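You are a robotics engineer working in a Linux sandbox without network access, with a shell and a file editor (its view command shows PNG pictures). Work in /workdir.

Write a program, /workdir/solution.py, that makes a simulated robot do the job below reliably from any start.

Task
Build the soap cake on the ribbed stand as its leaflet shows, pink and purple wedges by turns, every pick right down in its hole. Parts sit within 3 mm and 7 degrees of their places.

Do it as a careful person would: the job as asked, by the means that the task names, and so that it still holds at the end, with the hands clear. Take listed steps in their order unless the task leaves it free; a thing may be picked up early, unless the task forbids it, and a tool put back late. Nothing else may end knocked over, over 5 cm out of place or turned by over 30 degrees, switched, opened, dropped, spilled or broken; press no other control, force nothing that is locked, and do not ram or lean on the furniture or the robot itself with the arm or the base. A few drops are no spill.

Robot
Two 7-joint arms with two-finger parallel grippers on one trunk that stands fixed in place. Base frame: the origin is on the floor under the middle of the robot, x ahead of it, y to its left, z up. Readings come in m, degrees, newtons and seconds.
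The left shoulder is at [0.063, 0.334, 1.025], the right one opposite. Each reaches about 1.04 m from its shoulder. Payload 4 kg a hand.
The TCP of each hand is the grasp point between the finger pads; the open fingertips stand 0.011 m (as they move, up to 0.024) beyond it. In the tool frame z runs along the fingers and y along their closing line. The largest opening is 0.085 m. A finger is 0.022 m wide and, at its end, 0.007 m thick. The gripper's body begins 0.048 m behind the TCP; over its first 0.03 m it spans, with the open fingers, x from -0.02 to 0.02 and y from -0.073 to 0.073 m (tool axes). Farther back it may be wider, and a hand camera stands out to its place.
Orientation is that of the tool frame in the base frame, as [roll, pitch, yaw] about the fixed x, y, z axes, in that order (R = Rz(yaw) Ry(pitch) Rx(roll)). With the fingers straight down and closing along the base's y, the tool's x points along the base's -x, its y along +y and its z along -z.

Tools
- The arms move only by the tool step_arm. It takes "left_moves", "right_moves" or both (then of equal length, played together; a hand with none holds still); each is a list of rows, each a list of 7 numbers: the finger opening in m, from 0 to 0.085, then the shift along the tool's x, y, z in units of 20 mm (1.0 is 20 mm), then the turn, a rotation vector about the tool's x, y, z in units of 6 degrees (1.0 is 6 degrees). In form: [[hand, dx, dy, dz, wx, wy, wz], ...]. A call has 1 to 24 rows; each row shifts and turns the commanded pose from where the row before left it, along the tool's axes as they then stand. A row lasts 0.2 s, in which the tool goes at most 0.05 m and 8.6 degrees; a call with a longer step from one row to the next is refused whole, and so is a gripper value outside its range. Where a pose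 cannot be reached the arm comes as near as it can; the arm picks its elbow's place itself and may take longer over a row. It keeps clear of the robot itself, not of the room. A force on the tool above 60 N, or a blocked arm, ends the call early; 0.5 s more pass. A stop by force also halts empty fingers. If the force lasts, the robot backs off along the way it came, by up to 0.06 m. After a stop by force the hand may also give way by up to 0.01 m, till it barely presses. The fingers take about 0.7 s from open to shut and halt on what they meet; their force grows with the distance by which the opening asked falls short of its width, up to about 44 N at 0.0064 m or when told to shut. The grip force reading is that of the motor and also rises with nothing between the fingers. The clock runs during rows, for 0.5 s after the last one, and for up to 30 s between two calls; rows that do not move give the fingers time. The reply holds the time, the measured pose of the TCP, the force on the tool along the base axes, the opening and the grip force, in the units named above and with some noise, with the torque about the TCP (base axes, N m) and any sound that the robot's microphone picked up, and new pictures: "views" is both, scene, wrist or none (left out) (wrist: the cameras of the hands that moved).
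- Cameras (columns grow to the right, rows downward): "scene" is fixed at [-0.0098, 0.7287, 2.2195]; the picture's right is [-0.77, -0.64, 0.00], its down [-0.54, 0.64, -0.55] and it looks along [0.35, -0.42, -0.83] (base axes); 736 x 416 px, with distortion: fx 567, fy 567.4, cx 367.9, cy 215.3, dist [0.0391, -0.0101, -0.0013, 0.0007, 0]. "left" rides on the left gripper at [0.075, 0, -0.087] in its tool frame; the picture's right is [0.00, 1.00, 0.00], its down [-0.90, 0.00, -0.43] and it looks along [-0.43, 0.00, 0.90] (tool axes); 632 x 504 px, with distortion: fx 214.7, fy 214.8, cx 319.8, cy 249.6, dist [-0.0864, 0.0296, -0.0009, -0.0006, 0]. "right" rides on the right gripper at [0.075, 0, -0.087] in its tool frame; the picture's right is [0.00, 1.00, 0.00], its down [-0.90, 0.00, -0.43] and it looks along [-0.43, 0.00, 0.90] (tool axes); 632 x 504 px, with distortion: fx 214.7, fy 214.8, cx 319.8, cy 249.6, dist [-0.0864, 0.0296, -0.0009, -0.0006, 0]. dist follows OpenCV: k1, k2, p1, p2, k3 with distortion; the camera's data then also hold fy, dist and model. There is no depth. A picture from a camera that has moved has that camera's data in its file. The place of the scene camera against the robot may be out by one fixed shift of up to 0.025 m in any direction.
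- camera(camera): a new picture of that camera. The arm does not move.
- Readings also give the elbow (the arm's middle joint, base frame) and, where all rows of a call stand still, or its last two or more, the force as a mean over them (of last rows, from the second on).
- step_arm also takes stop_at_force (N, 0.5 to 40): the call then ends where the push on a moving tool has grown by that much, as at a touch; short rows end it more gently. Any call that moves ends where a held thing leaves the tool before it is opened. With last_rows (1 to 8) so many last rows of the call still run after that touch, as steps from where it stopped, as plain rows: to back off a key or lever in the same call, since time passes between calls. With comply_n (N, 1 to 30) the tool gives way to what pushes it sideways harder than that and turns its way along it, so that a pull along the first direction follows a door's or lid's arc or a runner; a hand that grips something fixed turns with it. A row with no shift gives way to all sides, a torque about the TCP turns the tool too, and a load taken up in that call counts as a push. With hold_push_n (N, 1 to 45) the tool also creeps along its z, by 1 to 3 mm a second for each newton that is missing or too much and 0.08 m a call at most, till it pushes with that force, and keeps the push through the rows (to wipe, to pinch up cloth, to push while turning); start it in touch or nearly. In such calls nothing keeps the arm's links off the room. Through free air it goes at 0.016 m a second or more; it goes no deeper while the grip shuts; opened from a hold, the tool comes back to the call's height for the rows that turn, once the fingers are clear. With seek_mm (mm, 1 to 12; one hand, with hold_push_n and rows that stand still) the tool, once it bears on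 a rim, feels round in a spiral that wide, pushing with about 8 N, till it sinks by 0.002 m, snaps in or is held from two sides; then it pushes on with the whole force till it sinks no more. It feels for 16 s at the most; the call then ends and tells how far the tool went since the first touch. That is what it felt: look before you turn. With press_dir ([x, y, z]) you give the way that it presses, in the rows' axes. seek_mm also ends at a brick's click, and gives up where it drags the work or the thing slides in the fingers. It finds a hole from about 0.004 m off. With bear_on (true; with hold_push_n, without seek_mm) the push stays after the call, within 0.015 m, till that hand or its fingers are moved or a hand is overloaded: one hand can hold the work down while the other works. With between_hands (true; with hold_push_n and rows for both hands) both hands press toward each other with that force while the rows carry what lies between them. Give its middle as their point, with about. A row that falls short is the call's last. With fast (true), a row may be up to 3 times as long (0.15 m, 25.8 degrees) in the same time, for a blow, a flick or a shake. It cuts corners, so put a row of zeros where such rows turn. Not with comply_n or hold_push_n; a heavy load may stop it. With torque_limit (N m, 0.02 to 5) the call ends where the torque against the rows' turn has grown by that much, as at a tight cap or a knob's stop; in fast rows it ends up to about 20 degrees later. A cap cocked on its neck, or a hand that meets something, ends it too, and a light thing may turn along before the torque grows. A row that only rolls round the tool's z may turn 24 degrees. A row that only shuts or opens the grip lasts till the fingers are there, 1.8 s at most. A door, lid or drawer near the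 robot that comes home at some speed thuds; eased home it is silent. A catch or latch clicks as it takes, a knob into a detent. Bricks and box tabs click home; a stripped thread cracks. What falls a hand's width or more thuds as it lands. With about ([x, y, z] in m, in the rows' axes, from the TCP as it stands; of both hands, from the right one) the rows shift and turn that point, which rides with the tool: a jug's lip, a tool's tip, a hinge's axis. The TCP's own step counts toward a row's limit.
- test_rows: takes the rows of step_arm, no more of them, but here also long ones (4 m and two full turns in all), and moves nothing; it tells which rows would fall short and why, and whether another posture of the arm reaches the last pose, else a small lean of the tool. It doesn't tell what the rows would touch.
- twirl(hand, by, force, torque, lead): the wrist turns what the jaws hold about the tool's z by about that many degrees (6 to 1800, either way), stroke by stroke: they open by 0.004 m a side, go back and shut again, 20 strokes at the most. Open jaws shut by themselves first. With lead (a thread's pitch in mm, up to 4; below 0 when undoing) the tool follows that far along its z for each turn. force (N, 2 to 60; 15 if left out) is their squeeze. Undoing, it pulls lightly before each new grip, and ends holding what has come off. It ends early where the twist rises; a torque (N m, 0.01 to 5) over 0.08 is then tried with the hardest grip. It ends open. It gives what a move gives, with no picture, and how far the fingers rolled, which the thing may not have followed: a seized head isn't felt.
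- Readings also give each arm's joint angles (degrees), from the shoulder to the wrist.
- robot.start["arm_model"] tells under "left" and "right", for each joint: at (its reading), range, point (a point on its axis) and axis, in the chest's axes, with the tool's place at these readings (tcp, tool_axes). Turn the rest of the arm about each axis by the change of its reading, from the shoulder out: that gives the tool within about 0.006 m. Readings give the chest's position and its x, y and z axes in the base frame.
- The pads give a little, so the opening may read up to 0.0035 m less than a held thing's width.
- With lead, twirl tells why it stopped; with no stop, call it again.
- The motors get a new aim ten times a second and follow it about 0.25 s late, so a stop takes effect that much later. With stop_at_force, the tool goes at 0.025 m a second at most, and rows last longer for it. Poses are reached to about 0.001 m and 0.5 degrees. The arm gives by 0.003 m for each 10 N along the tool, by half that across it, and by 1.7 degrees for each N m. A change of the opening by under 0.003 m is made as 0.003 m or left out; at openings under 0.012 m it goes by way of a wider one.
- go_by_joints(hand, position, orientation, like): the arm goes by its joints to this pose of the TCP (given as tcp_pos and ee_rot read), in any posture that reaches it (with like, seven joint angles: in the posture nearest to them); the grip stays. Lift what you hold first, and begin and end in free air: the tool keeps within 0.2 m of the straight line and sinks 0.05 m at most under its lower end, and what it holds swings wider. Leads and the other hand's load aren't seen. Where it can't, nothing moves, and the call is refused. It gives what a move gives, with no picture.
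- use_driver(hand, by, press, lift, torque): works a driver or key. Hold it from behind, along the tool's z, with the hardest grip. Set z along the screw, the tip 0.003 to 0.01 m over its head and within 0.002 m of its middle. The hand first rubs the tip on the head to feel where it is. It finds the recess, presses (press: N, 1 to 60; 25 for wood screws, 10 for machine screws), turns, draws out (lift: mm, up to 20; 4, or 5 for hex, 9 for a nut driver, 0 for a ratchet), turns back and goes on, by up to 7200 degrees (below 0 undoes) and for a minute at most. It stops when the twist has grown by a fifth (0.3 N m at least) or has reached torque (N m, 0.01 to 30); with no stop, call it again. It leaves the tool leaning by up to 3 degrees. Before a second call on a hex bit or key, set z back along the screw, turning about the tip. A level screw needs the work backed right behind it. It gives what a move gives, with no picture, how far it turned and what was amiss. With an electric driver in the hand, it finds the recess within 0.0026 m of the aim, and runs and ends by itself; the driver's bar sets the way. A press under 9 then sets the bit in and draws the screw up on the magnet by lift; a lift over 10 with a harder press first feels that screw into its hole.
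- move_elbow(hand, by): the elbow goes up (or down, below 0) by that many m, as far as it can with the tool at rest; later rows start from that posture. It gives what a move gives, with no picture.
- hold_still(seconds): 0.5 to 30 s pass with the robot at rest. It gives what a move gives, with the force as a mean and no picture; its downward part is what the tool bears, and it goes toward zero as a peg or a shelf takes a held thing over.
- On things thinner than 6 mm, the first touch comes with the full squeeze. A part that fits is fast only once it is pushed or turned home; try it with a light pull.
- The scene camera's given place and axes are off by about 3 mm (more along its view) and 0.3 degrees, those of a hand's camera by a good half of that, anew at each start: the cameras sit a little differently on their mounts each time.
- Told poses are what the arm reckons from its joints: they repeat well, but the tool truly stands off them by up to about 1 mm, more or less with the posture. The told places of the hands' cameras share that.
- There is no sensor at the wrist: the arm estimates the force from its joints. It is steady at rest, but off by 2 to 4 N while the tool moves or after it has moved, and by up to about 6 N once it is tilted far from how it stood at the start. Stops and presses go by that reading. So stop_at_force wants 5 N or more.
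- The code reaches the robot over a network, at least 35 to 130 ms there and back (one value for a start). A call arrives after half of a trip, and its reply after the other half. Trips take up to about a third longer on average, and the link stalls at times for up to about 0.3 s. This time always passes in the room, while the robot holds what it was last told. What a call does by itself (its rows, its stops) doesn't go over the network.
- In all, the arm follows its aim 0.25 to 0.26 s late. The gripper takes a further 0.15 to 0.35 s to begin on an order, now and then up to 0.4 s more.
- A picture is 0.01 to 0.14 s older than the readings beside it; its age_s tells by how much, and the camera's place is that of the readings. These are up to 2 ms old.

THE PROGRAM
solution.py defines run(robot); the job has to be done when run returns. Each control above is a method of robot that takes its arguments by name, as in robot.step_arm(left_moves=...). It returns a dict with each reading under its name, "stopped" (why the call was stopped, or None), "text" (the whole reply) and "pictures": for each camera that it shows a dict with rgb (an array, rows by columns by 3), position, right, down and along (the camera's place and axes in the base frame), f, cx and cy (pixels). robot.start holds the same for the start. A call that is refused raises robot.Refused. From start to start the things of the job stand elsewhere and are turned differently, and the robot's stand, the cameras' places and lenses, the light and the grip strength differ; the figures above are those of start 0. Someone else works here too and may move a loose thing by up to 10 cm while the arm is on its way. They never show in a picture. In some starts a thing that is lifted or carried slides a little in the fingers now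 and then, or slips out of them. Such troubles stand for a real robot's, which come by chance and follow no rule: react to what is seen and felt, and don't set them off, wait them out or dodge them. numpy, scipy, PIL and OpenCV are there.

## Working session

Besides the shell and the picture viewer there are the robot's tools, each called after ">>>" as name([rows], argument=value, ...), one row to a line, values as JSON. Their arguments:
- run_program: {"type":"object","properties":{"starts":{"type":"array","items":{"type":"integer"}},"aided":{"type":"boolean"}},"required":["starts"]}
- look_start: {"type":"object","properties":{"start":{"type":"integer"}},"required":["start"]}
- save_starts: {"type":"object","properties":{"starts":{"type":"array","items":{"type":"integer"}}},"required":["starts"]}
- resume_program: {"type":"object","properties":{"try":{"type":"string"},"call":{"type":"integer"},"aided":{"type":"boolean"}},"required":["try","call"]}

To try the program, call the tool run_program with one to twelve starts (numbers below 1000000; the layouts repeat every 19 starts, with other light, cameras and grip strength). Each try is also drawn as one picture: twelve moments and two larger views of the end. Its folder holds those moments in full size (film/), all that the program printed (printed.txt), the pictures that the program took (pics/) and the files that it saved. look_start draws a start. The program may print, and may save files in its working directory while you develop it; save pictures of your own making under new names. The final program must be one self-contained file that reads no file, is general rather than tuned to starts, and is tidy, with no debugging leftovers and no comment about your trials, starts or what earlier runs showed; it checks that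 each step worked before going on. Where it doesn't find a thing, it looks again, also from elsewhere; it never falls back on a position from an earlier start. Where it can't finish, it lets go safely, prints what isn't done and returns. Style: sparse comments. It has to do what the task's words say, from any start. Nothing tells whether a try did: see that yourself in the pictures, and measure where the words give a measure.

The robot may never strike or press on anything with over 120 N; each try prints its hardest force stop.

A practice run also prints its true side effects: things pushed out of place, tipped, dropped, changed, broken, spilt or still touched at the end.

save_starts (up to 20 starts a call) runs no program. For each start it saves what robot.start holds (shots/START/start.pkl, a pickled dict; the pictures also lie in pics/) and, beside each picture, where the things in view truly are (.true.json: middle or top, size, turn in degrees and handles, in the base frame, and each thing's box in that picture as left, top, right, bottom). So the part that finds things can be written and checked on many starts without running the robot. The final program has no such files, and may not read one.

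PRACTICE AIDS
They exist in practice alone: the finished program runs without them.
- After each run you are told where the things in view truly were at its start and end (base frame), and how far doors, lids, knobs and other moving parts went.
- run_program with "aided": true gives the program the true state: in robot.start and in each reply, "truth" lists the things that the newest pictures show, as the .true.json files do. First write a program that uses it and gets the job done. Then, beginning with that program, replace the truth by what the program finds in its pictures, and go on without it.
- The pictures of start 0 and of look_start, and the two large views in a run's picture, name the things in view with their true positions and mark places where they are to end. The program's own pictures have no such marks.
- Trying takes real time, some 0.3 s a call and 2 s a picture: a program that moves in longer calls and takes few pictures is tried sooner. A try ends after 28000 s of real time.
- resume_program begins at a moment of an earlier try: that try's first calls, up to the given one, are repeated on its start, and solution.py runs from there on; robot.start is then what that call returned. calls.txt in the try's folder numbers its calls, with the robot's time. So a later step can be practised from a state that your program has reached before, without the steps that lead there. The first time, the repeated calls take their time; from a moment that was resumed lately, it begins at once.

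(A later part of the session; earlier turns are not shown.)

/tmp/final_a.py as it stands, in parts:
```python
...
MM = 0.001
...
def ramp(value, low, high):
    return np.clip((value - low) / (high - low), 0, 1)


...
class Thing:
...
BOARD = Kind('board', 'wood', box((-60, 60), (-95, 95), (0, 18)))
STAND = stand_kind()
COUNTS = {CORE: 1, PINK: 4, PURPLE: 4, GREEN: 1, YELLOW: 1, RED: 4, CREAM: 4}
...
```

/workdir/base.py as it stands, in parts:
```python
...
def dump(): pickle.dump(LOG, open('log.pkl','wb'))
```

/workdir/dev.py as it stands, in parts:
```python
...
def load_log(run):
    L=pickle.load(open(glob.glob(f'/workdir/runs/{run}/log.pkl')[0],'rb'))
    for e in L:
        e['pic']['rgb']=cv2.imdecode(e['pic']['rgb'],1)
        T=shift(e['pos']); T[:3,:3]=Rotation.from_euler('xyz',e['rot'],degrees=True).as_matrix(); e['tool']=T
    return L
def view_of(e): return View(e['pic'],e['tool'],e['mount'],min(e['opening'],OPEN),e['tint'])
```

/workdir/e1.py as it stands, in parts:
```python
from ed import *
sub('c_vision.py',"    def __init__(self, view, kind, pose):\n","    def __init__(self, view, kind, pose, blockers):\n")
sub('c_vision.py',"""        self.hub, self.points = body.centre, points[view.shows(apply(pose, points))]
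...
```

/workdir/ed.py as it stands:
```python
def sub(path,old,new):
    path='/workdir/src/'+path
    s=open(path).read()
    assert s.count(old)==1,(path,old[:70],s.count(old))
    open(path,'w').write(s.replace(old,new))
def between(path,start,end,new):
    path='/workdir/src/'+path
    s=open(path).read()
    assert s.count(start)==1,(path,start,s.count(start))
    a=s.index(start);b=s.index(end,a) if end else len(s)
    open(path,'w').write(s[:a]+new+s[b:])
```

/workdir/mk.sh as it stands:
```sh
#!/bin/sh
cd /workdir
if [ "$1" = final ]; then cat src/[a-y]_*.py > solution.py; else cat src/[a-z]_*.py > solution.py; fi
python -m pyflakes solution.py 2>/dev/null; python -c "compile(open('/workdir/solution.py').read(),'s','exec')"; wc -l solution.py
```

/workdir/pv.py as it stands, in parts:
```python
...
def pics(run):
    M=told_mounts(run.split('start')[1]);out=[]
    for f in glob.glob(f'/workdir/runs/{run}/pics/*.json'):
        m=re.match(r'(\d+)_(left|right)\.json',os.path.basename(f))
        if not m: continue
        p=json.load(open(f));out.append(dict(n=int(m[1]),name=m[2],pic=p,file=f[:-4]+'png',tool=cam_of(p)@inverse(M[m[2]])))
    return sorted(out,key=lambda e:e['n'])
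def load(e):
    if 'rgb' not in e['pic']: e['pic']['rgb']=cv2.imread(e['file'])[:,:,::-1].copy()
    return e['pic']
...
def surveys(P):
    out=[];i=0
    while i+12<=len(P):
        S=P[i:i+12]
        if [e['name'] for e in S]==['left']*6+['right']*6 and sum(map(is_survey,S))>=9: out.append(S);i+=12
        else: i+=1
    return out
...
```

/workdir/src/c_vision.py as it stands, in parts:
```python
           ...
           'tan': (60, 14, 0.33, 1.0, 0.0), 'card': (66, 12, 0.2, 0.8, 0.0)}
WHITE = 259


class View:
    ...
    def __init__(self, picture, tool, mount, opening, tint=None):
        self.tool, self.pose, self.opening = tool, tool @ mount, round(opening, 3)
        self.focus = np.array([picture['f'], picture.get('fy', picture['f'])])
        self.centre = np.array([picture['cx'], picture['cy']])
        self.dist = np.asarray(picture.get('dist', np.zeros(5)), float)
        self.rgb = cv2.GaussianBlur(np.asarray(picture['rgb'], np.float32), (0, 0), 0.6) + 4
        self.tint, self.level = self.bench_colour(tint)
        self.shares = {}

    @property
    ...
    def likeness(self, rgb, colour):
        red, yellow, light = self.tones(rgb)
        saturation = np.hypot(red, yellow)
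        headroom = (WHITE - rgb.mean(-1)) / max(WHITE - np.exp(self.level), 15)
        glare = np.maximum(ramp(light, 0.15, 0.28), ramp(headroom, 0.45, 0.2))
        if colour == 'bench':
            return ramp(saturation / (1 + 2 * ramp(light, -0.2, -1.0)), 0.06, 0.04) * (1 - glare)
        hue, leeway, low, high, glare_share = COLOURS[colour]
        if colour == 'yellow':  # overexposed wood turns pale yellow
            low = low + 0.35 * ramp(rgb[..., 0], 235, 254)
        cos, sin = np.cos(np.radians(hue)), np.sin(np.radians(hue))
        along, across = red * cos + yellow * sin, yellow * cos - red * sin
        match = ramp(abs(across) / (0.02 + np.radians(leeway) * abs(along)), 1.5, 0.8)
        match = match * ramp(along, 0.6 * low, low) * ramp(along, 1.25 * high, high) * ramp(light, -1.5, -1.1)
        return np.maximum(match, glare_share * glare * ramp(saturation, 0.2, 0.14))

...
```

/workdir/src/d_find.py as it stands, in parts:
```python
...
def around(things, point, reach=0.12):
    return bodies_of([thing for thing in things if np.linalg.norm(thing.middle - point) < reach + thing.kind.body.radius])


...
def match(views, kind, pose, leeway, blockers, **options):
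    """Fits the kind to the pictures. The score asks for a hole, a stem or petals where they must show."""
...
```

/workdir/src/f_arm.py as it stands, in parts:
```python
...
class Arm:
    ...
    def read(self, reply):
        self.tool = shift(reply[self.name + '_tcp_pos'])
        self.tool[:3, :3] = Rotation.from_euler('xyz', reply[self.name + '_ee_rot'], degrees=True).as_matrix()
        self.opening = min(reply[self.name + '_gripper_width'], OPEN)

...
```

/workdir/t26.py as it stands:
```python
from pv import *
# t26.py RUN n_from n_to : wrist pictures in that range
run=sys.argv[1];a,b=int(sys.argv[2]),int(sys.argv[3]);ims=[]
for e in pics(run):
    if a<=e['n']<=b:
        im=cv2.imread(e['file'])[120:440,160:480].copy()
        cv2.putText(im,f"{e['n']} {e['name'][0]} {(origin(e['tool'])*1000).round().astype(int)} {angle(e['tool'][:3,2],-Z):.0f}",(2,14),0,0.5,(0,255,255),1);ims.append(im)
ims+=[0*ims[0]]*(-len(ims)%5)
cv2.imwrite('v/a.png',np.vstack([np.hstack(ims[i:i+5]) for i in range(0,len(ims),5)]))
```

```bash
cd /workdir && python - <<'E'
from ed import *
sub('c_vision.py', """        headroom = (WHITE - rgb.mean(-1)) / max(WHITE - np.exp(self.level), 15)
        glare = np.maximum(ramp(light, 0.15, 0.28), ramp(headroom, 0.45, 0.2))
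""", """        glare = ramp(light, min(self.white - 0.08, 0.15), min(self.white - 0.03, 0.28))
""")
sub('c_vision.py', "WHITE = 259\n", "")
sub('c_vision.py', """        self.shares = {}
""", """        self.white = max(np.log(max(np.percentile(self.rgb[::2, ::2].mean(-1), 99.9), 230)) - self.level, 0.15)
        self.shares = {}
""")
E
cat > t29.py <<'E'
import sys,glob
SRC=sys.argv[1]
from dev import *
for f in sorted(glob.glob(f'/workdir/{SRC}/[a-y]_*.py')): exec(compile(open(f).read(),f,'exec'))
import dev; dev.View=View
KINDS={k.name:k for k in [*COUNTS,STAND,BOARD]}
from multiprocessing import Pool
import re
def one(d):
    cv2.setNumThreads(1);L=load_log(d);out={}
    for l in open(f'runs/{d}/log.txt'):
        m=re.match(r'\[(\d+)\] TAKE (\w+ \w+ ?\w*) (left|right) at \[\s*(\S+)\s+(\S+)\s+([-\d.]+)',l)
        if not m or m[2] not in KINDS: continue
        k=KINDS[m[2]];E=[e for e in L if e['n']>int(m[1])][:2];c=np.array([float(x) for x in m.groups()[3:]])*MM
        if len(E)<2 or E[1]['tag']!='take': continue
        T=[Thing(KINDS[n],p) for n,p in E[1]['things']];t=min([x for x in T if x.kind is k],key=lambda x:np.linalg.norm(x.middle-c));O=[x for x in T if x is not t]
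        V=[view_of(e) for e in E];o=match(V,k,t.pose,(3,3,1,1,1,8),around(O,t.middle))
        out[d,m[1]]=(k.name,o.score,o.middle,min(getattr(v,'white',0) for v in V))
    return out
if __name__=='__main__':
    D=[d[5:] for r in ('014','015') for d in sorted(glob.glob(f'runs/{r}*'))]
    with Pool(2) as p: R={k:v for r in p.map(one,D,1) for k,v in r.items()}
    pickle.dump(R,open(f'v/close_{SRC}.pkl','wb'))
E
export OMP_NUM_THREADS=1 OPENBLAS_NUM_THREADS=1; python t29.py src_v4; python t29.py src; python - <<'E'
import pickle,numpy as np
a,b=[pickle.load(open(f'/workdir/v/close_{t}.pkl','rb')) for t in('src_v4','src')]
print(len(a),np.percentile([v[3] for v in b.values()],[0,2,10,50]))
for k in a:
    if abs(a[k][1]-b[k][1])>0.03 or np.linalg.norm(a[k][2]-b[k][2])>2e-4: print(k,a[k][0],round(a[k][1],2),round(b[k][1],2),((a[k][2]-b[k][2])*1000).round(1),round(b[k][3],2))
E
python t27.py new; python - <<'E'
import pickle,numpy as np
a,b=[pickle.load(open(f'/workdir/v/reg_{t}.pkl','rb')) for t in('old','new')]
for d in a:
    for k in a[d]:
        if k in('time','later'): continue
        for m,t,s in a[d][k]:
            m2,t2,s2=min(b[d][k],key=lambda f:np.linalg.norm(f[0]-m))
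            if np.linalg.norm(m2-m)>0.001 or abs(t-t2)>3 or abs(s-s2)>0.07: print(d,k,m.round(3),((m2-m)*1000).round(1),round(t),round(t2),round(s,2),round(s2,2))
E
```

```text
314 [0.15       0.20072232 0.25783181 0.37723279]
('014_start33', '555') fluted green soap 0.87 0.92 [ 0. -0. -0.] 0.23
('014_start37', '579') fluted green soap 0.83 0.96 [0. 0. 0.] 0.22
('014_start38', '726') fluted green soap 0.91 0.97 [-0.  0.  0.] 0.26
('015_start36', '95') pink wedge 0.88 0.91 [-0. -0.  0.] 0.25
tall round soap [0.61 0.63 0.8  0.83] missing []
pink wedge [0.57 0.69 0.78 0.84] missing []
purple wedge [0.48 0.58 0.71 0.77] missing []
fluted green soap [0.7  0.73 0.83 0.88] missing []
big yellow peony [0.48 0.51 0.57 0.64] missing []
red peony [0.61 0.73 0.81 0.85] missing []
cream peony [0.64 0.67 0.76 0.82] missing []
later core {'014_start38': [np.float64(0.95), np.float64(0.96), 0], '014_start4': [np.float64(0.96), np.float64(0.89), 0], '015_start23': [np.float64(0.99), np.float64(0.99), 0]}
time 16.611368756140433
015_start36 cream peony [0.66  0.455 0.757] [-0.2 -0.  -0. ] 41 41 0.73 0.88
016_start44 fluted green soap [0.707 0.171 0.767] [ 0.  0. -0.] 0 0 0.68 0.87
```

```bash
cd /workdir && ./mk.sh final && cp solution.py /tmp/final_b.py && md5sum solution.py
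```

```text
1558 solution.py
833c8c56e3d9009d6d3cf5ec613528ef  solution.py
```

>>> run_program(starts=[50,51,52,53,54,55,56,57,58,61])

```text
start 50: the program ran to its end; ended at 1182 s after 659 calls; force stops 0; side effects: none; picture: runs/018_start50/film.png
truly, at the start (base frame, m): pink soap wedge middle [0.547, -0.003, 0.762], turned -2.0 degrees; cream soap peony middle [0.771, 0.044, 0.755], turned -167.0 degrees; pink soap wedge middle [0.551, 0.072, 0.762], turned 178.0 degrees; cream soap peony middle [0.632, 0.138, 0.761], turned -20.0 degrees; pink soap wedge middle [0.547, 0.147, 0.762], turned 3.0 degrees; cream soap peony middle [0.668, 0.244, 0.753], turned -110.0 degrees; pink soap wedge middle [0.539, 0.227, 0.762], turned -180.0 degrees; cream soap peony middle [0.764, 0.179, 0.755], turned -168.0 degrees; purple soap wedge middle [0.539, -0.148, 0.762], turned -8.0 degrees; red soap peony middle [0.525, -0.487, 0.755], turned -132.0 degrees; purple soap wedge middle [0.531, -0.236, 0.762], turned -180.0 degrees; red soap peony middle [0.635, -0.297, 0.761], turned -21.0 degrees; purple soap wedge middle [0.547, -0.317, 0.762], turned 3.0 degrees; red soap peony middle [0.768, -0.32, 0.755], turned -169.0 degrees; purple soap wedge middle [0.555, -0.391, 0.762], turned 179.0 degrees; red soap peony middle [0.701, -0.298, 0.761], turned 119.0 degrees
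truly, at the end (base frame, m): pink soap wedge middle [0.691, -0.139, 0.792], turned -90.0 degrees; pink soap wedge middle [0.691, -0.03, 0.792], turned 90.0 degrees; cream soap peony middle [0.749, -0.084, 0.818], turned 34.0 degrees; pink soap wedge middle [0.747, -0.084, 0.792], turned 0.0 degrees; cream soap peony middle [0.691, -0.142, 0.818], turned 142.0 degrees; pink soap wedge middle [0.636, -0.085, 0.792], turned -180.0 degrees; cream soap peony middle [0.634, -0.084, 0.818], turned 99.0 degrees; purple soap wedge middle [0.729, -0.045, 0.792], turned 45.0 degrees; red soap peony middle [0.649, -0.124, 0.818], turned 143.0 degrees; purple soap wedge middle [0.73, -0.123, 0.792], turned -45.0 degrees; red soap peony middle [0.65, -0.046, 0.818], turned 95.0 degrees; purple soap wedge middle [0.652, -0.046, 0.792], turned 136.0 degrees; red soap peony middle [0.73, -0.044, 0.818], turned 169.0 degrees; purple soap wedge middle [0.651, -0.123, 0.792], turned -135.0 degrees; red soap peony middle [0.732, -0.125, 0.818], turned -153.0 degrees; tall round soap middle [0.69, -0.084, 0.807], turned -87.0 degrees
The cake is built.

start 51: the program ran to its end; ended at 1334 s after 714 calls; force stops 0; side effects: none; picture: runs/018_start51/film.png
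truly, at the start (base frame, m): pink soap wedge middle [0.547, 0.097, 0.762], turned -2.0 degrees; cream soap peony middle [0.641, 0.13, 0.753], turned -7.0 degrees; pink soap wedge middle [0.551, 0.172, 0.762], turned 178.0 degrees; cream soap peony middle [0.749, 0.231, 0.752], turned -97.0 degrees; pink soap wedge middle [0.557, 0.249, 0.762], turned 0.0 degrees; cream soap peony middle [0.579, 0.317, 0.755], turned -63.0 degrees; pink soap wedge middle [0.512, 0.399, 0.762], turned -173.0 degrees; cream soap peony middle [0.849, 0.236, 0.755], turned -152.0 degrees; purple soap wedge middle [0.547, -0.067, 0.762], turned -2.0 degrees; red soap peony middle [0.601, -0.127, 0.753], turned -90.0 degrees; purple soap wedge middle [0.551, -0.142, 0.762], turned 178.0 degrees; red soap peony middle [0.769, -0.295, 0.755], turned -90.0 degrees; purple soap wedge middle [0.53, -0.229, 0.762], turned -13.0 degrees; red soap peony middle [0.645, -0.314, 0.752], turned -5.0 degrees; purple soap wedge middle [0.548, -0.323, 0.762], turned 114.0 degrees; red soap peony middle [0.705, -0.205, 0.761], turned 120.0 degrees
truly, at the end (base frame, m): pink soap wedge middle [0.746, 0.015, 0.792], turned 1.0 degrees; pink soap wedge middle [0.69, 0.071, 0.792], turned 90.0 degrees; cream soap peony middle [0.748, 0.016, 0.818], turned 177.0 degrees; pink soap wedge middle [0.69, -0.039, 0.792], turned -90.0 degrees; cream soap peony middle [0.634, 0.016, 0.818], turned 178.0 degrees; pink soap wedge middle [0.636, 0.015, 0.792], turned -180.0 degrees; cream soap peony middle [0.69, 0.073, 0.818], turned -146.0 degrees; purple soap wedge middle [0.731, 0.054, 0.792], turned 45.0 degrees; red soap peony middle [0.732, 0.055, 0.818], turned 59.0 degrees; purple soap wedge middle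 [0.652, 0.054, 0.792], turned 135.0 degrees; red soap peony middle [0.651, 0.056, 0.818], turned -35.0 degrees; purple soap wedge middle [0.729, -0.023, 0.792], turned -45.0 degrees; red soap peony middle [0.73, -0.024, 0.818], turned 114.0 degrees; purple soap wedge middle [0.651, -0.023, 0.792], turned -135.0 degrees; red soap peony middle [0.65, -0.024, 0.818], turned 38.0 degrees; tall round soap middle [0.691, 0.016, 0.807], turned -154.0 degrees
the pink wedge is not where it was
The cake is built.

start 52: the program ran to its end; ended at 1173 s after 657 calls; force stops 0; side effects: none; picture: runs/018_start52/film.png
truly, at the start (base frame, m): pink soap wedge middle [0.559, 0.196, 0.762], turned 2.0 degrees; cream soap peony middle [0.639, 0.269, 0.761], turned -90.0 degrees; pink soap wedge middle [0.551, 0.272, 0.762], turned 178.0 degrees; cream soap peony middle [0.743, 0.39, 0.752], turned -81.0 degrees; pink soap wedge middle [0.547, 0.347, 0.762], turned 3.0 degrees; cream soap peony middle [0.803, 0.37, 0.755], turned -144.0 degrees; pink soap wedge middle [0.541, 0.426, 0.762], turned 177.0 degrees; cream soap peony middle [0.505, 0.522, 0.755], turned -156.0 degrees; purple soap wedge middle [0.547, 0.033, 0.762], turned -2.0 degrees; red soap peony middle [0.816, -0.001, 0.755], turned 9.0 degrees; purple soap wedge middle [0.543, -0.042, 0.762], turned -180.0 degrees; red soap peony middle [0.809, -0.131, 0.755], turned 173.0 degrees; purple soap wedge middle [0.547, -0.117, 0.762], turned 3.0 degrees; red soap peony middle [0.601, -0.221, 0.755], turned -44.0 degrees; purple soap wedge middle [0.525, -0.198, 0.762], turned -166.0 degrees; red soap peony middle [0.687, -0.085, 0.761], turned 120.0 degrees
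truly, at the end (base frame, m): pink soap wedge middle [0.635, 0.116, 0.792], turned 180.0 degrees; cream soap peony middle [0.691, 0.173, 0.818], turned -10.0 degrees; pink soap wedge middle [0.746, 0.115, 0.792], turned 1.0 degrees; cream soap peony middle [0.748, 0.115, 0.818], turned -162.0 degrees; pink soap wedge middle [0.691, 0.17, 0.792], turned 90.0 degrees; cream soap peony middle [0.689, 0.058, 0.818], turned -144.0 degrees; pink soap wedge middle [0.689, 0.06, 0.792], turned -90.0 degrees; cream soap peony middle [0.634, 0.116, 0.818], turned 34.0 degrees; purple soap wedge middle [0.728, 0.076, 0.792], turned -45.0 degrees; red soap peony middle [0.73, 0.156, 0.818], turned -1.0 degrees; purple soap wedge middle [0.651, 0.077, 0.792], turned -135.0 degrees; red soap peony middle [0.649, 0.155, 0.818], turned -157.0 degrees; purple soap wedge middle [0.729, 0.154, 0.792], turned 45.0 degrees; red soap peony middle [0.729, 0.074, 0.818], turned 40.0 degrees; purple soap wedge middle [0.651, 0.154, 0.792], turned 135.0 degrees; red soap peony middle [0.65, 0.076, 0.818], turned 115.0 degrees
The cake is built.

start 53: the program ran to its end; ended at 1270 s after 706 calls; force stops 0; side effects: none; picture: runs/018_start53/film.png
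truly, at the start (base frame, m): pink soap wedge middle [0.547, 0.097, 0.762], turned -2.0 degrees; cream soap peony middle [0.65, 0.156, 0.761], turned -90.0 degrees; pink soap wedge middle [0.533, 0.172, 0.762], turned 101.0 degrees; cream soap peony middle [0.887, 0.208, 0.755], turned -49.0 degrees; pink soap wedge middle [0.547, 0.247, 0.762], turned 3.0 degrees; cream soap peony middle [0.711, 0.353, 0.755], turned 114.0 degrees; pink soap wedge middle [0.532, 0.337, 0.762], turned 171.0 degrees; cream soap peony middle [0.716, 0.222, 0.761], turned 120.0 degrees; purple soap wedge middle [0.526, -0.067, 0.762], turned 5.0 degrees; red soap peony middle [0.651, -0.13, 0.761], turned -94.0 degrees; purple soap wedge middle [0.567, -0.153, 0.762], turned -89.0 degrees; red soap peony middle [0.826, -0.153, 0.755], turned -126.0 degrees; purple soap wedge middle [0.544, -0.252, 0.762], turned -90.0 degrees; red soap peony middle [0.653, -0.336, 0.755], turned -123.0 degrees; purple soap wedge middle [0.562, -0.324, 0.762], turned 102.0 degrees; red soap peony middle [0.746, -0.249, 0.753], turned -87.0 degrees
truly, at the end (base frame, m): pink soap wedge middle [0.69, -0.04, 0.792], turned -90.0 degrees; cream soap peony middle [0.633, 0.014, 0.818], turned -22.0 degrees; pink soap wedge middle [0.635, 0.014, 0.792], turned 180.0 degrees; cream soap peony middle [0.748, 0.015, 0.818], turned -125.0 degrees; pink soap wedge middle [0.746, 0.016, 0.792], turned 0.0 degrees; cream soap peony middle [0.69, -0.042, 0.818], turned 57.0 degrees; pink soap wedge middle [0.691, 0.07, 0.792], turned 90.0 degrees; cream soap peony middle [0.69, 0.073, 0.818], turned -138.0 degrees; purple soap wedge middle [0.73, 0.054, 0.792], turned 45.0 degrees; red soap peony middle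 [0.732, 0.055, 0.818], turned -134.0 degrees; purple soap wedge middle [0.73, -0.024, 0.792], turned -44.0 degrees; red soap peony middle [0.731, -0.025, 0.818], turned -81.0 degrees; purple soap wedge middle [0.652, -0.023, 0.792], turned -135.0 degrees; red soap peony middle [0.651, 0.056, 0.818], turned -79.0 degrees; purple soap wedge middle [0.652, 0.054, 0.792], turned 135.0 degrees; red soap peony middle [0.65, -0.023, 0.818], turned -130.0 degrees
the tall round soap is not where it was
The cake is built.

start 54: the program ran to its end; ended at 1222 s after 669 calls; force stops 0; side effects: none; picture: runs/018_start54/film.png
truly, at the start (base frame, m): pink soap wedge middle [0.531, 0.147, 0.762], turned -4.0 degrees; cream soap peony middle [0.627, 0.217, 0.761], turned -89.0 degrees; pink soap wedge middle [0.551, 0.222, 0.762], turned 178.0 degrees; cream soap peony middle [0.784, 0.323, 0.755], turned -89.0 degrees; pink soap wedge middle [0.547, 0.297, 0.762], turned 3.0 degrees; cream soap peony middle [0.783, 0.241, 0.755], turned -95.0 degrees; pink soap wedge middle [0.55, 0.374, 0.762], turned -180.0 degrees; cream soap peony middle [0.729, 0.36, 0.753], turned -140.0 degrees; purple soap wedge middle [0.526, -0.012, 0.762], turned -3.0 degrees; red soap peony middle [0.7, -0.101, 0.761], turned -100.0 degrees; purple soap wedge middle [0.551, -0.092, 0.762], turned 178.0 degrees; red soap peony middle [0.747, -0.286, 0.752], turned 163.0 degrees; purple soap wedge middle [0.547, -0.167, 0.762], turned 3.0 degrees; red soap peony middle [0.676, -0.231, 0.761], turned 40.0 degrees; purple soap wedge middle [0.557, -0.255, 0.762], turned -41.0 degrees; red soap peony middle [0.783, -0.233, 0.752], turned 84.0 degrees
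truly, at the end (base frame, m): pink soap wedge middle [0.745, 0.065, 0.792], turned 0.0 degrees; cream soap peony middle [0.634, 0.065, 0.818], turned -50.0 degrees; cream soap peony middle [0.69, 0.122, 0.818], turned -76.0 degrees; pink soap wedge middle [0.691, 0.12, 0.792], turned 90.0 degrees; cream soap peony middle [0.691, 0.008, 0.818], turned -82.0 degrees; pink soap wedge middle [0.691, 0.01, 0.792], turned -90.0 degrees; cream soap peony middle [0.747, 0.064, 0.818], turned 129.0 degrees; purple soap wedge middle [0.73, 0.104, 0.792], turned 45.0 degrees; red soap peony middle [0.732, 0.105, 0.818], turned -109.0 degrees; purple soap wedge middle [0.73, 0.027, 0.792], turned -45.0 degrees; red soap peony middle [0.731, 0.026, 0.818], turned -55.0 degrees; purple soap wedge middle [0.652, 0.105, 0.792], turned 135.0 degrees; red soap peony middle [0.65, 0.106, 0.818], turned -32.0 degrees; purple soap wedge middle [0.652, 0.026, 0.792], turned -135.0 degrees; red soap peony middle [0.651, 0.025, 0.818], turned 45.0 degrees; tall round soap middle [0.691, 0.066, 0.807], turned -92.0 degrees
The cake is built.

start 55: the program ran to its end; ended at 1404 s after 781 calls; force stops 0; side effects: none; picture: runs/018_start55/film.png
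truly, at the start (base frame, m): pink soap wedge middle [0.583, 0.187, 0.762], turned -5.0 degrees; cream soap peony middle [0.659, 0.451, 0.753], turned -178.0 degrees; pink soap wedge middle [0.599, 0.264, 0.762], turned -178.0 degrees; cream soap peony middle [0.72, 0.454, 0.752], turned 45.0 degrees; pink soap wedge middle [0.6, 0.346, 0.762], turned 7.0 degrees; cream soap peony middle [0.916, 0.332, 0.755], turned 75.0 degrees; pink soap wedge middle [0.575, 0.432, 0.762], turned 63.0 degrees; cream soap peony middle [0.834, 0.439, 0.755], turned 9.0 degrees; purple soap wedge middle [0.597, 0.033, 0.762], turned -2.0 degrees; red soap peony middle [0.689, -0.039, 0.761], turned -90.0 degrees; purple soap wedge middle [0.587, -0.042, 0.762], turned -180.0 degrees; red soap peony middle [0.689, -0.105, 0.761], turned -20.0 degrees; purple soap wedge middle [0.578, -0.16, 0.762], turned -11.0 degrees; red soap peony middle [0.728, -0.211, 0.753], turned 69.0 degrees; purple soap wedge middle [0.576, -0.274, 0.763], turned 84.0 degrees; red soap peony middle [0.811, -0.079, 0.755], turned 88.0 degrees
truly, at the end (base frame, m): pink soap wedge middle [0.741, 0.06, 0.792], turned -90.0 degrees; cream soap peony middle [0.74, 0.172, 0.818], turned 87.0 degrees; pink soap wedge middle [0.794, 0.116, 0.792], turned 0.0 degrees; cream soap peony middle [0.741, 0.058, 0.818], turned -39.0 degrees; pink soap wedge middle [0.74, 0.17, 0.792], turned 90.0 degrees; cream soap peony middle [0.796, 0.116, 0.818], turned 7.0 degrees; pink soap wedge middle [0.686, 0.115, 0.792], turned -180.0 degrees; cream soap peony middle [0.684, 0.114, 0.818], turned -102.0 degrees; purple soap wedge middle [0.702, 0.154, 0.792], turned 135.0 degrees; red soap peony middle [0.699,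 0.074, 0.818], turned -121.0 degrees; purple soap wedge middle [0.701, 0.076, 0.792], turned -135.0 degrees; red soap peony middle [0.782, 0.155, 0.818], turned -12.0 degrees; purple soap wedge middle [0.779, 0.154, 0.792], turned 46.0 degrees; red soap peony middle [0.78, 0.075, 0.818], turned -157.0 degrees; purple soap wedge middle [0.779, 0.076, 0.792], turned -45.0 degrees; red soap peony middle [0.7, 0.155, 0.818], turned 132.0 degrees
the pink wedge slipped out of the left hand
The cake is built.

start 56: the program ran to its end; ended at 1269 s after 694 calls; force stops 0; side effects: none; picture: runs/018_start56/film.png
truly, at the start (base frame, m): pink soap wedge middle [0.547, 0.147, 0.762], turned -2.0 degrees; cream soap peony middle [0.798, 0.311, 0.755], turned -101.0 degrees; pink soap wedge middle [0.551, 0.222, 0.762], turned 178.0 degrees; cream soap peony middle [0.824, 0.243, 0.755], turned 129.0 degrees; pink soap wedge middle [0.548, 0.307, 0.762], turned -1.0 degrees; cream soap peony middle [0.751, 0.41, 0.755], turned 3.0 degrees; pink soap wedge middle [0.534, 0.39, 0.763], turned 162.0 degrees; cream soap peony middle [0.705, 0.285, 0.761], turned 120.0 degrees; purple soap wedge middle [0.538, -0.014, 0.762], turned 6.0 degrees; red soap peony middle [0.817, -0.013, 0.755], turned -154.0 degrees; purple soap wedge middle [0.551, -0.092, 0.762], turned 178.0 degrees; red soap peony middle [0.601, -0.149, 0.752], turned -100.0 degrees; purple soap wedge middle [0.547, -0.167, 0.762], turned 3.0 degrees; red soap peony middle [0.526, -0.351, 0.755], turned -64.0 degrees; purple soap wedge middle [0.549, -0.251, 0.762], turned 146.0 degrees; red soap peony middle [0.852, -0.127, 0.755], turned -20.0 degrees
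truly, at the end (base frame, m): pink soap wedge middle [0.636, 0.064, 0.792], turned -180.0 degrees; cream soap peony middle [0.749, 0.065, 0.818], turned -167.0 degrees; pink soap wedge middle [0.691, 0.01, 0.792], turned -90.0 degrees; cream soap peony middle [0.635, 0.064, 0.818], turned 43.0 degrees; pink soap wedge middle [0.747, 0.065, 0.792], turned 0.0 degrees; cream soap peony middle [0.691, 0.122, 0.818], turned 11.0 degrees; pink soap wedge middle [0.691, 0.12, 0.792], turned 90.0 degrees; cream soap peony middle [0.692, 0.008, 0.818], turned 29.0 degrees; purple soap wedge middle [0.729, 0.104, 0.792], turned 45.0 degrees; red soap peony middle [0.651, 0.105, 0.818], turned -101.0 degrees; purple soap wedge middle [0.652, 0.103, 0.792], turned 135.0 degrees; red soap peony middle [0.731, 0.106, 0.818], turned 45.0 degrees; purple soap wedge middle [0.731, 0.026, 0.792], turned -45.0 degrees; red soap peony middle [0.65, 0.026, 0.818], turned 56.0 degrees; purple soap wedge middle [0.651, 0.026, 0.792], turned -135.0 degrees; red soap peony middle [0.732, 0.025, 0.818], turned 1.0 degrees
The cake is built.

start 57: the program ran to its end; ended at 1362 s after 741 calls; force stops 0; side effects: none; picture: runs/018_start57/film.png
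truly, at the start (base frame, m): pink soap wedge middle [0.534, 0.138, 0.762], turned -44.0 degrees; cream soap peony middle [0.828, 0.152, 0.755], turned -80.0 degrees; pink soap wedge middle [0.551, 0.222, 0.762], turned 178.0 degrees; cream soap peony middle [0.637, 0.285, 0.761], turned -23.0 degrees; pink soap wedge middle [0.547, 0.297, 0.762], turned 3.0 degrees; cream soap peony middle [0.79, 0.314, 0.755], turned -73.0 degrees; pink soap wedge middle [0.555, 0.373, 0.762], turned 176.0 degrees; cream soap peony middle [0.703, 0.281, 0.761], turned 117.0 degrees; purple soap wedge middle [0.547, -0.017, 0.762], turned -2.0 degrees; red soap peony middle [0.73, -0.249, 0.753], turned -45.0 degrees; purple soap wedge middle [0.551, -0.092, 0.762], turned 178.0 degrees; red soap peony middle [0.652, -0.273, 0.752], turned 26.0 degrees; purple soap wedge middle [0.546, -0.17, 0.762], turned 1.0 degrees; red soap peony middle [0.52, -0.252, 0.755], turned 108.0 degrees; purple soap wedge middle [0.508, -0.333, 0.762], turned 40.0 degrees; red soap peony middle [0.829, -0.179, 0.755], turned 87.0 degrees
truly, at the end (base frame, m): pink soap wedge middle [0.746, 0.065, 0.792], turned 0.0 degrees; cream soap peony middle [0.748, 0.065, 0.818], turned -152.0 degrees; pink soap wedge middle [0.691, 0.12, 0.792], turned 90.0 degrees; cream soap peony middle [0.69, 0.008, 0.818], turned -127.0 degrees; pink soap wedge middle [0.636, 0.065, 0.792], turned 180.0 degrees; cream soap peony middle [0.634, 0.065, 0.818], turned -171.0 degrees; pink soap wedge middle [0.691, 0.01, 0.792], turned -90.0 degrees; cream soap peony middle [0.691, 0.122, 0.818], turned -171.0 degrees; purple soap wedge middle [0.73, 0.104, 0.792], turned 45.0 degrees; red soap peony middle [0.651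, 0.025, 0.818], turned -99.0 degrees; purple soap wedge middle [0.651, 0.103, 0.792], turned 135.0 degrees; red soap peony middle [0.649, 0.104, 0.818], turned -178.0 degrees; purple soap wedge middle [0.73, 0.026, 0.792], turned -45.0 degrees; red soap peony middle [0.73, 0.105, 0.818], turned 152.0 degrees; purple soap wedge middle [0.652, 0.027, 0.792], turned -134.0 degrees; red soap peony middle [0.731, 0.025, 0.818], turned 117.0 degrees
the pink wedge has moved
The cake is built.

start 58: the program ran to its end; ended at 1244 s after 672 calls; force stops 0; side effects: none; picture: runs/018_start58/film.png
truly, at the start (base frame, m): pink soap wedge middle [0.552, 0.042, 0.762], turned 0.0 degrees; cream soap peony middle [0.858, 0.256, 0.755], turned -110.0 degrees; pink soap wedge middle [0.541, 0.123, 0.762], turned -179.0 degrees; cream soap peony middle [0.879, 0.101, 0.755], turned 22.0 degrees; pink soap wedge middle [0.547, 0.197, 0.762], turned 3.0 degrees; cream soap peony middle [0.622, 0.3, 0.755], turned 81.0 degrees; pink soap wedge middle [0.55, 0.287, 0.762], turned -176.0 degrees; cream soap peony middle [0.634, 0.049, 0.757], turned -42.0 degrees; purple soap wedge middle [0.553, -0.112, 0.762], turned 179.0 degrees; red soap peony middle [0.755, -0.357, 0.755], turned -63.0 degrees; purple soap wedge middle [0.533, -0.187, 0.762], turned -180.0 degrees; red soap peony middle [0.8, -0.29, 0.755], turned -118.0 degrees; purple soap wedge middle [0.54, -0.262, 0.762], turned -3.0 degrees; red soap peony middle [0.627, -0.361, 0.752], turned 8.0 degrees; purple soap wedge middle [0.53, -0.362, 0.762], turned -177.0 degrees; red soap peony middle [0.705, -0.255, 0.761], turned 120.0 degrees
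truly, at the end (base frame, m): pink soap wedge middle [0.691, -0.09, 0.792], turned -90.0 degrees; cream soap peony middle [0.691, -0.091, 0.818], turned -128.0 degrees; pink soap wedge middle [0.636, -0.034, 0.792], turned 180.0 degrees; cream soap peony middle [0.634, -0.034, 0.818], turned -61.0 degrees; cream soap peony middle [0.691, 0.022, 0.818], turned -11.0 degrees; pink soap wedge middle [0.691, 0.02, 0.792], turned 90.0 degrees; red soap peony middle [0.73, -0.075, 0.818], turned -32.0 degrees; purple soap wedge middle [0.651, -0.073, 0.792], turned -135.0 degrees; red soap peony middle [0.65, 0.006, 0.818], turned -68.0 degrees; purple soap wedge middle [0.729, -0.073, 0.792], turned -45.0 degrees; purple soap wedge middle [0.652, 0.004, 0.792], turned 135.0 degrees; red soap peony middle [0.65, -0.074, 0.818], turned -26.0 degrees; tall round soap middle [0.691, -0.035, 0.807], turned -95.0 degrees; brown mailer right front ear middle [0.546, 0.535, 0.741], turned to -0.0 degrees (shut 90.0, open 0.0); brass thumb nut middle [0.585, -0.437, 0.747], turned 90.0 degrees; brown mailer right wall top middle [0.63, 0.495, 0.741], turned to 0.0 degrees (shut 90.0, open 0.0)
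truly, parts that move: brown mailer right front ear turns from 90 (shut) to 0 (open) degrees: -0 at the start, -0 to -0 on the way, -0 at the end; brown mailer right wall top turns from 90 (shut) to 0 (open) degrees: 0 at the start, 0 to 0 on the way, 0 at the end
The cake is built.

start 61: the program ran to its end; ended at 1366 s after 739 calls; force stops 0; side effects: none; picture: runs/018_start61/film.png
truly, at the start (base frame, m): pink soap wedge middle [0.597, -0.003, 0.762], turned -2.0 degrees; cream soap peony middle [0.689, 0.069, 0.761], turned -90.0 degrees; pink soap wedge middle [0.614, 0.086, 0.762], turned 173.0 degrees; cream soap peony middle [0.83, 0.215, 0.755], turned -121.0 degrees; pink soap wedge middle [0.589, 0.162, 0.762], turned -179.0 degrees; cream soap peony middle [0.661, 0.252, 0.755], turned 15.0 degrees; pink soap wedge middle [0.564, 0.254, 0.762], turned -1.0 degrees; cream soap peony middle [0.761, 0.029, 0.752], turned 6.0 degrees; purple soap wedge middle [0.583, -0.159, 0.762], turned -62.0 degrees; red soap peony middle [0.689, -0.239, 0.761], turned -90.0 degrees; purple soap wedge middle [0.592, -0.241, 0.762], turned -178.0 degrees; red soap peony middle [0.816, -0.248, 0.755], turned 50.0 degrees; purple soap wedge middle [0.599, -0.317, 0.762], turned 4.0 degrees; red soap peony middle [0.643, -0.43, 0.755], turned 69.0 degrees; purple soap wedge middle [0.555, -0.408, 0.762], turned 26.0 degrees; red soap peony middle [0.755, -0.305, 0.761], turned 120.0 degrees
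truly, at the end (base frame, m): pink soap wedge middle [0.741, -0.14, 0.792], turned -90.0 degrees; cream soap peony middle [0.741, -0.142, 0.818], turned -164.0 degrees; pink soap wedge middle [0.686, -0.085, 0.792], turned 180.0 degrees; cream soap peony middle [0.74, -0.028, 0.818], turned -122.0 degrees; pink soap wedge middle [0.74, -0.03, 0.792], turned 90.0 degrees; cream soap peony middle [0.684, -0.085, 0.818], turned 13.0 degrees; pink soap wedge middle [0.795, -0.085, 0.792], turned -1.0 degrees; cream soap peony middle [0.798, -0.086, 0.818], turned 3.0 degrees; purple soap wedge middle [0.702, -0.123, 0.792], turned -135.0 degrees; red soap peony middle [0.701, -0.044, 0.818], turned 39.0 degrees; purple soap wedge middle [0.779, -0.125, 0.792], turned -45.0 degrees; red soap peony middle [0.781, -0.126, 0.818], turned 83.0 degrees; purple soap wedge middle [0.779, -0.046, 0.792], turned 46.0 degrees; red soap peony middle [0.781, -0.045, 0.818], turned 156.0 degrees; purple soap wedge middle [0.702, -0.046, 0.792], turned 135.0 degrees; red soap peony middle [0.701, -0.124, 0.818], turned -1.0 degrees
the cream peony did not stay in its place
The cake is built.
```

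```bash
cd /workdir && md5sum solution.py /tmp/final_b.py runs/018_start50/solution.py && ls runs | tail -22 | tr '\n' ' '
```

```text
833c8c56e3d9009d6d3cf5ec613528ef  solution.py
833c8c56e3d9009d6d3cf5ec613528ef  /tmp/final_b.py
833c8c56e3d9009d6d3cf5ec613528ef  runs/018_start50/solution.py
015_start29 015_start36 016_start40 016_start41 016_start42 016_start43 016_start44 016_start45 016_start46 016_start47 016_start48 016_start49 018_start50 018_start51 018_start52 018_start53 018_start54 018_start55 018_start56 018_start57 018_start58 018_start61 
```

>>> save_starts(starts=[50,51,52,53,54,55,56,57,58,61])

```text
shots/50: start.pkl, pics/000_scene.true.json, pics/000_right.true.json, pics/000_left.true.json
shots/51: start.pkl, pics/000_scene.true.json, pics/000_right.true.json, pics/000_left.true.json
shots/52: start.pkl, pics/000_scene.true.json, pics/000_right.true.json, pics/000_left.true.json
shots/53: start.pkl, pics/000_scene.true.json, pics/000_right.true.json, pics/000_left.true.json
shots/54: start.pkl, pics/000_scene.true.json, pics/000_right.true.json, pics/000_left.true.json
shots/55: start.pkl, pics/000_scene.true.json, pics/000_right.true.json, pics/000_left.true.json
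shots/56: start.pkl, pics/000_scene.true.json, pics/000_right.true.json, pics/000_left.true.json
shots/57: start.pkl, pics/000_scene.true.json, pics/000_right.true.json, pics/000_left.true.json
shots/58: start.pkl, pics/000_scene.true.json, pics/000_right.true.json, pics/000_left.true.json
shots/61: start.pkl, pics/000_scene.true.json, pics/000_right.true.json, pics/000_left.true.json
```

```bash
cd /workdir && export OMP_NUM_THREADS=1 OPENBLAS_NUM_THREADS=1; python ends2.py 018; python - <<'E'
import sys; sys.argv=['x']
from pv import *
for r in ('018_start61','018_start55'):
    print(r,[S[0]['n'] for S in surveys(pics(r))])
E
```

```text
018_start50 2 surveys tall [-0.3  0.  -0.3] tilt 0.3 s 0.32 | fluted [ 0.3  0.3 -0.7] tilt 1.8 s 0.48 | big [ 0.2 -0.3 -0.3] tilt 1.8 s 0.63
018_start51 3 surveys tall [-0.  -0.1 -1. ] tilt 0.5 s 0.31 | fluted [ 1.1  0.5 -0.9] tilt 0.2 s 0.60 | big [ 1.2  0.9 -0.1] tilt 0.7 s 0.81
018_start52 2 surveys tall [ 0.6  0.2 -0.6] tilt 1.0 s 0.31 | fluted [ 1.5 -0.4 -0.8] tilt 2.5 s 0.39 | big [ 2.4 -0.1 -0.6] tilt 3.2 s 0.60
018_start53 3 surveys tall [-0.2 -0.5 -0.9] tilt 1.1 s 0.30 | fluted [-1.2  0.   0.7] tilt 1.1 s 0.29 | big [-0.7  0.2 -0.1] tilt 2.1 s 0.47
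018_start54 2 surveys tall [ 0.8 -0.1 -0.5] tilt 0.1 s 0.33 | fluted [1.3 0.5 0.3] tilt 0.2 s 0.50 | big [2.  0.7 0.3] tilt 0.9 s 0.69
018_start55 3 surveys tall [ 0.3 -0.1 -1.1] tilt 0.2 s 0.36 | fluted [ 0.2 -0.  -0.2] tilt 0.7 s 0.50 | big [ 0.8 -0.3 -0.1] tilt 2.0 s 0.69
018_start56 2 surveys tall [ 1.4 -0.9 -1. ] tilt 0.7 s 0.33 | fluted [ 0.6 -0.7  1.1] tilt 1.0 s 0.49 | big [ 0.2 -1.   1.1] tilt 2.3 s 0.60
018_start57 3 surveys tall [ 0.2 -0.9 -0.7] tilt 0.3 s 0.32 | fluted [ 0.2 -0.7 -0.5] tilt 2.2 s 0.50 | big [-0.5 -0.4  0.1] tilt 1.5 s 0.70
018_start58 2 surveys tall [ 1.   0.1 -1.1] tilt 0.5 s 0.32 | fluted [ 0.4 -0.6 -0.4] tilt 0.9 s 0.59 | big [ 0.3 -0.3  0.1] tilt 0.6 s 0.74
018_start61 3 surveys tall [ 0.4 -0.2 -1. ] tilt 0.1 s 0.29 | fluted [ 1.   0.1 -0.4] tilt 0.1 s 0.51 | big [ 0.7  0.1 -0.3] tilt 0.3 s 0.66
018_start61 [6, 460, 768]
018_start55 [6, 110, 814]
```

View /workdir/v/ends.png

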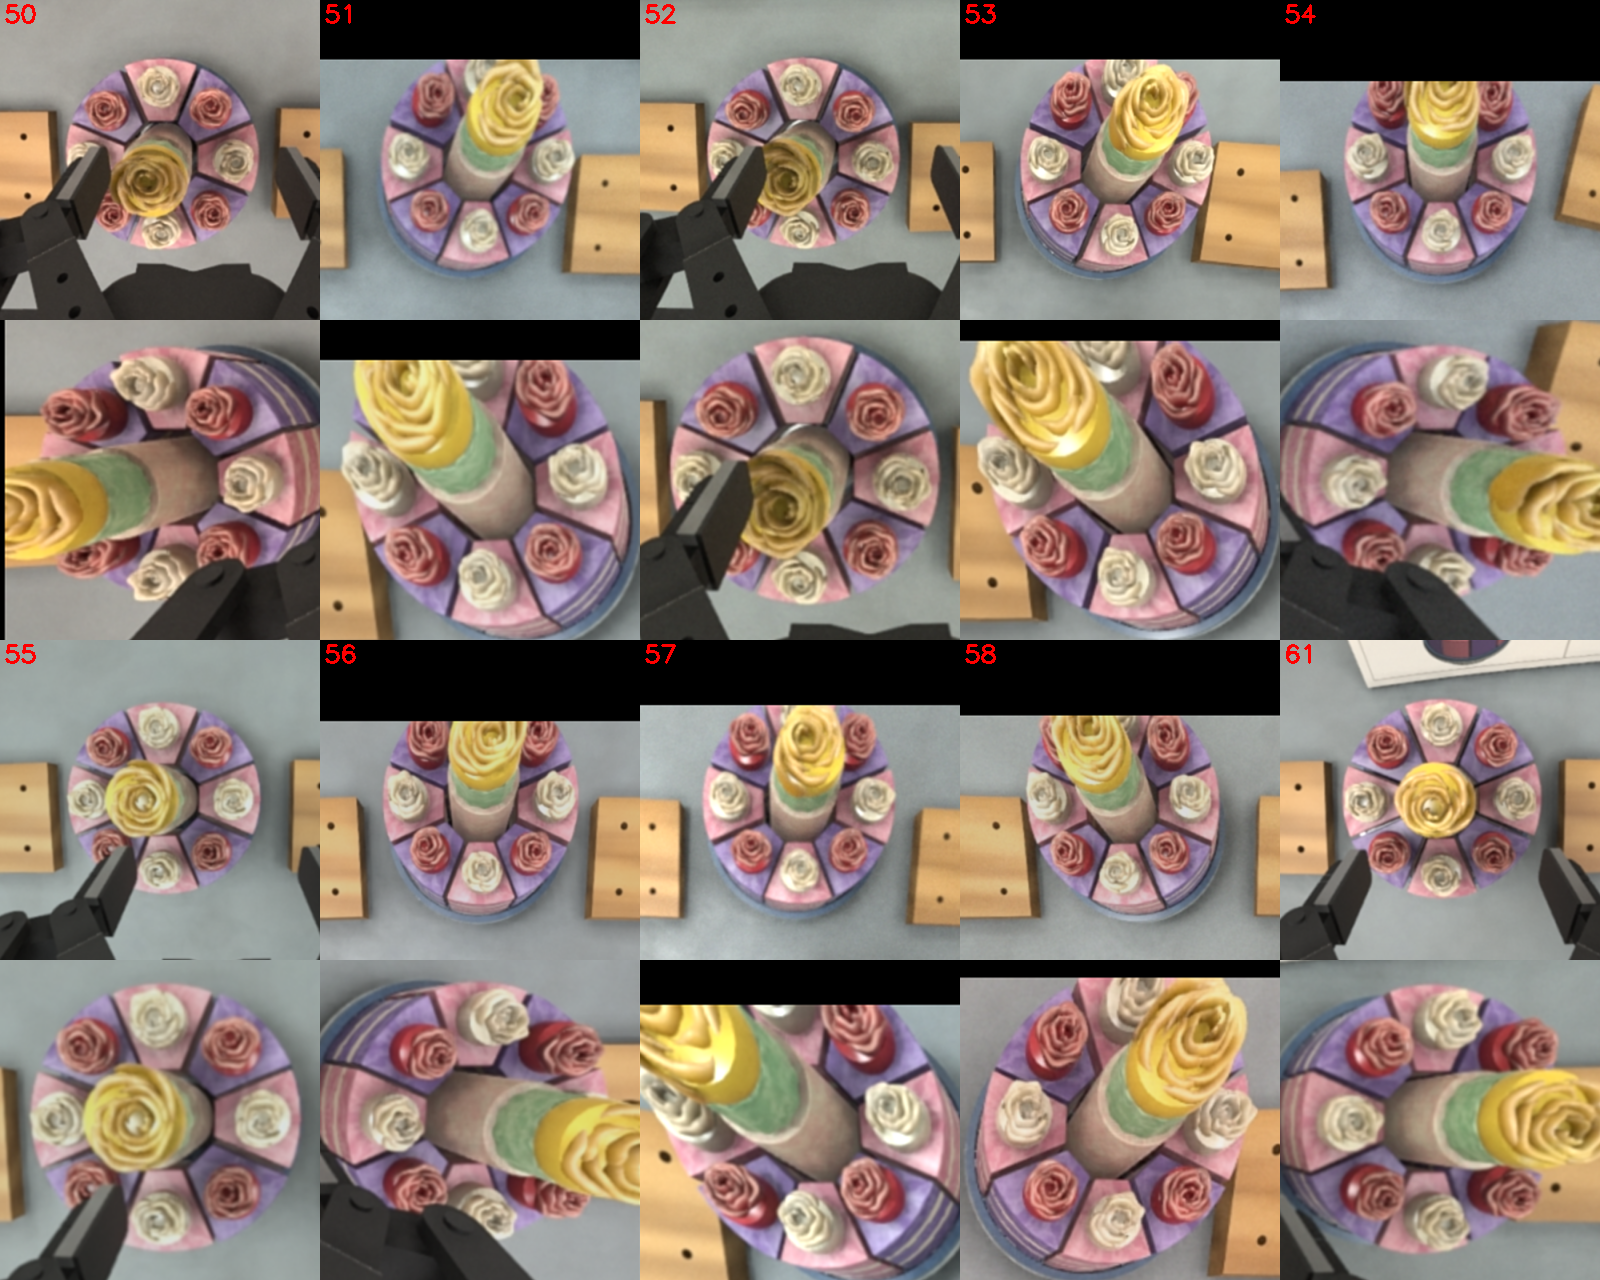

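```bash
cd /workdir && python t26.py 018_start61 432 466; cp v/a.png v/b.png; python t26.py 018_start61 484 505; cp v/a.png v/c.png; python t26.py 018_start55 90 116; awk '$1>=420 && $1<=450' runs/018_start61/calls.txt | tr '\n' ';'
```

```text
420 772.0 s step_arm;421 774.8 s step_arm;422 775.5 s step_arm;423 778.3 s step_arm;424 779.0 s step_arm;425 782.1 s step_arm;426 783.3 s go_by_joints;427 785.9 s step_arm;428 786.6 s step_arm;429 789.4 s step_arm;430 790.2 s step_arm;431 793.0 s step_arm;432 793.7 s step_arm;433 796.6 s step_arm;434 797.5 s step_arm;435 800.2 s step_arm;436 801.0 s step_arm;437 803.8 s step_arm;438 804.5 s step_arm;439 830.0 s step_arm;440 831.4 s go_by_joints;441 837.5 s step_arm;442 838.3 s step_arm;443 840.6 s step_arm;444 841.4 s step_arm;445 844.7 s step_arm;446 845.5 s step_arm;447 847.3 s step_arm;448 848.0 s step_arm;449 849.1 s step_arm;450 850.0 s step_arm;
```

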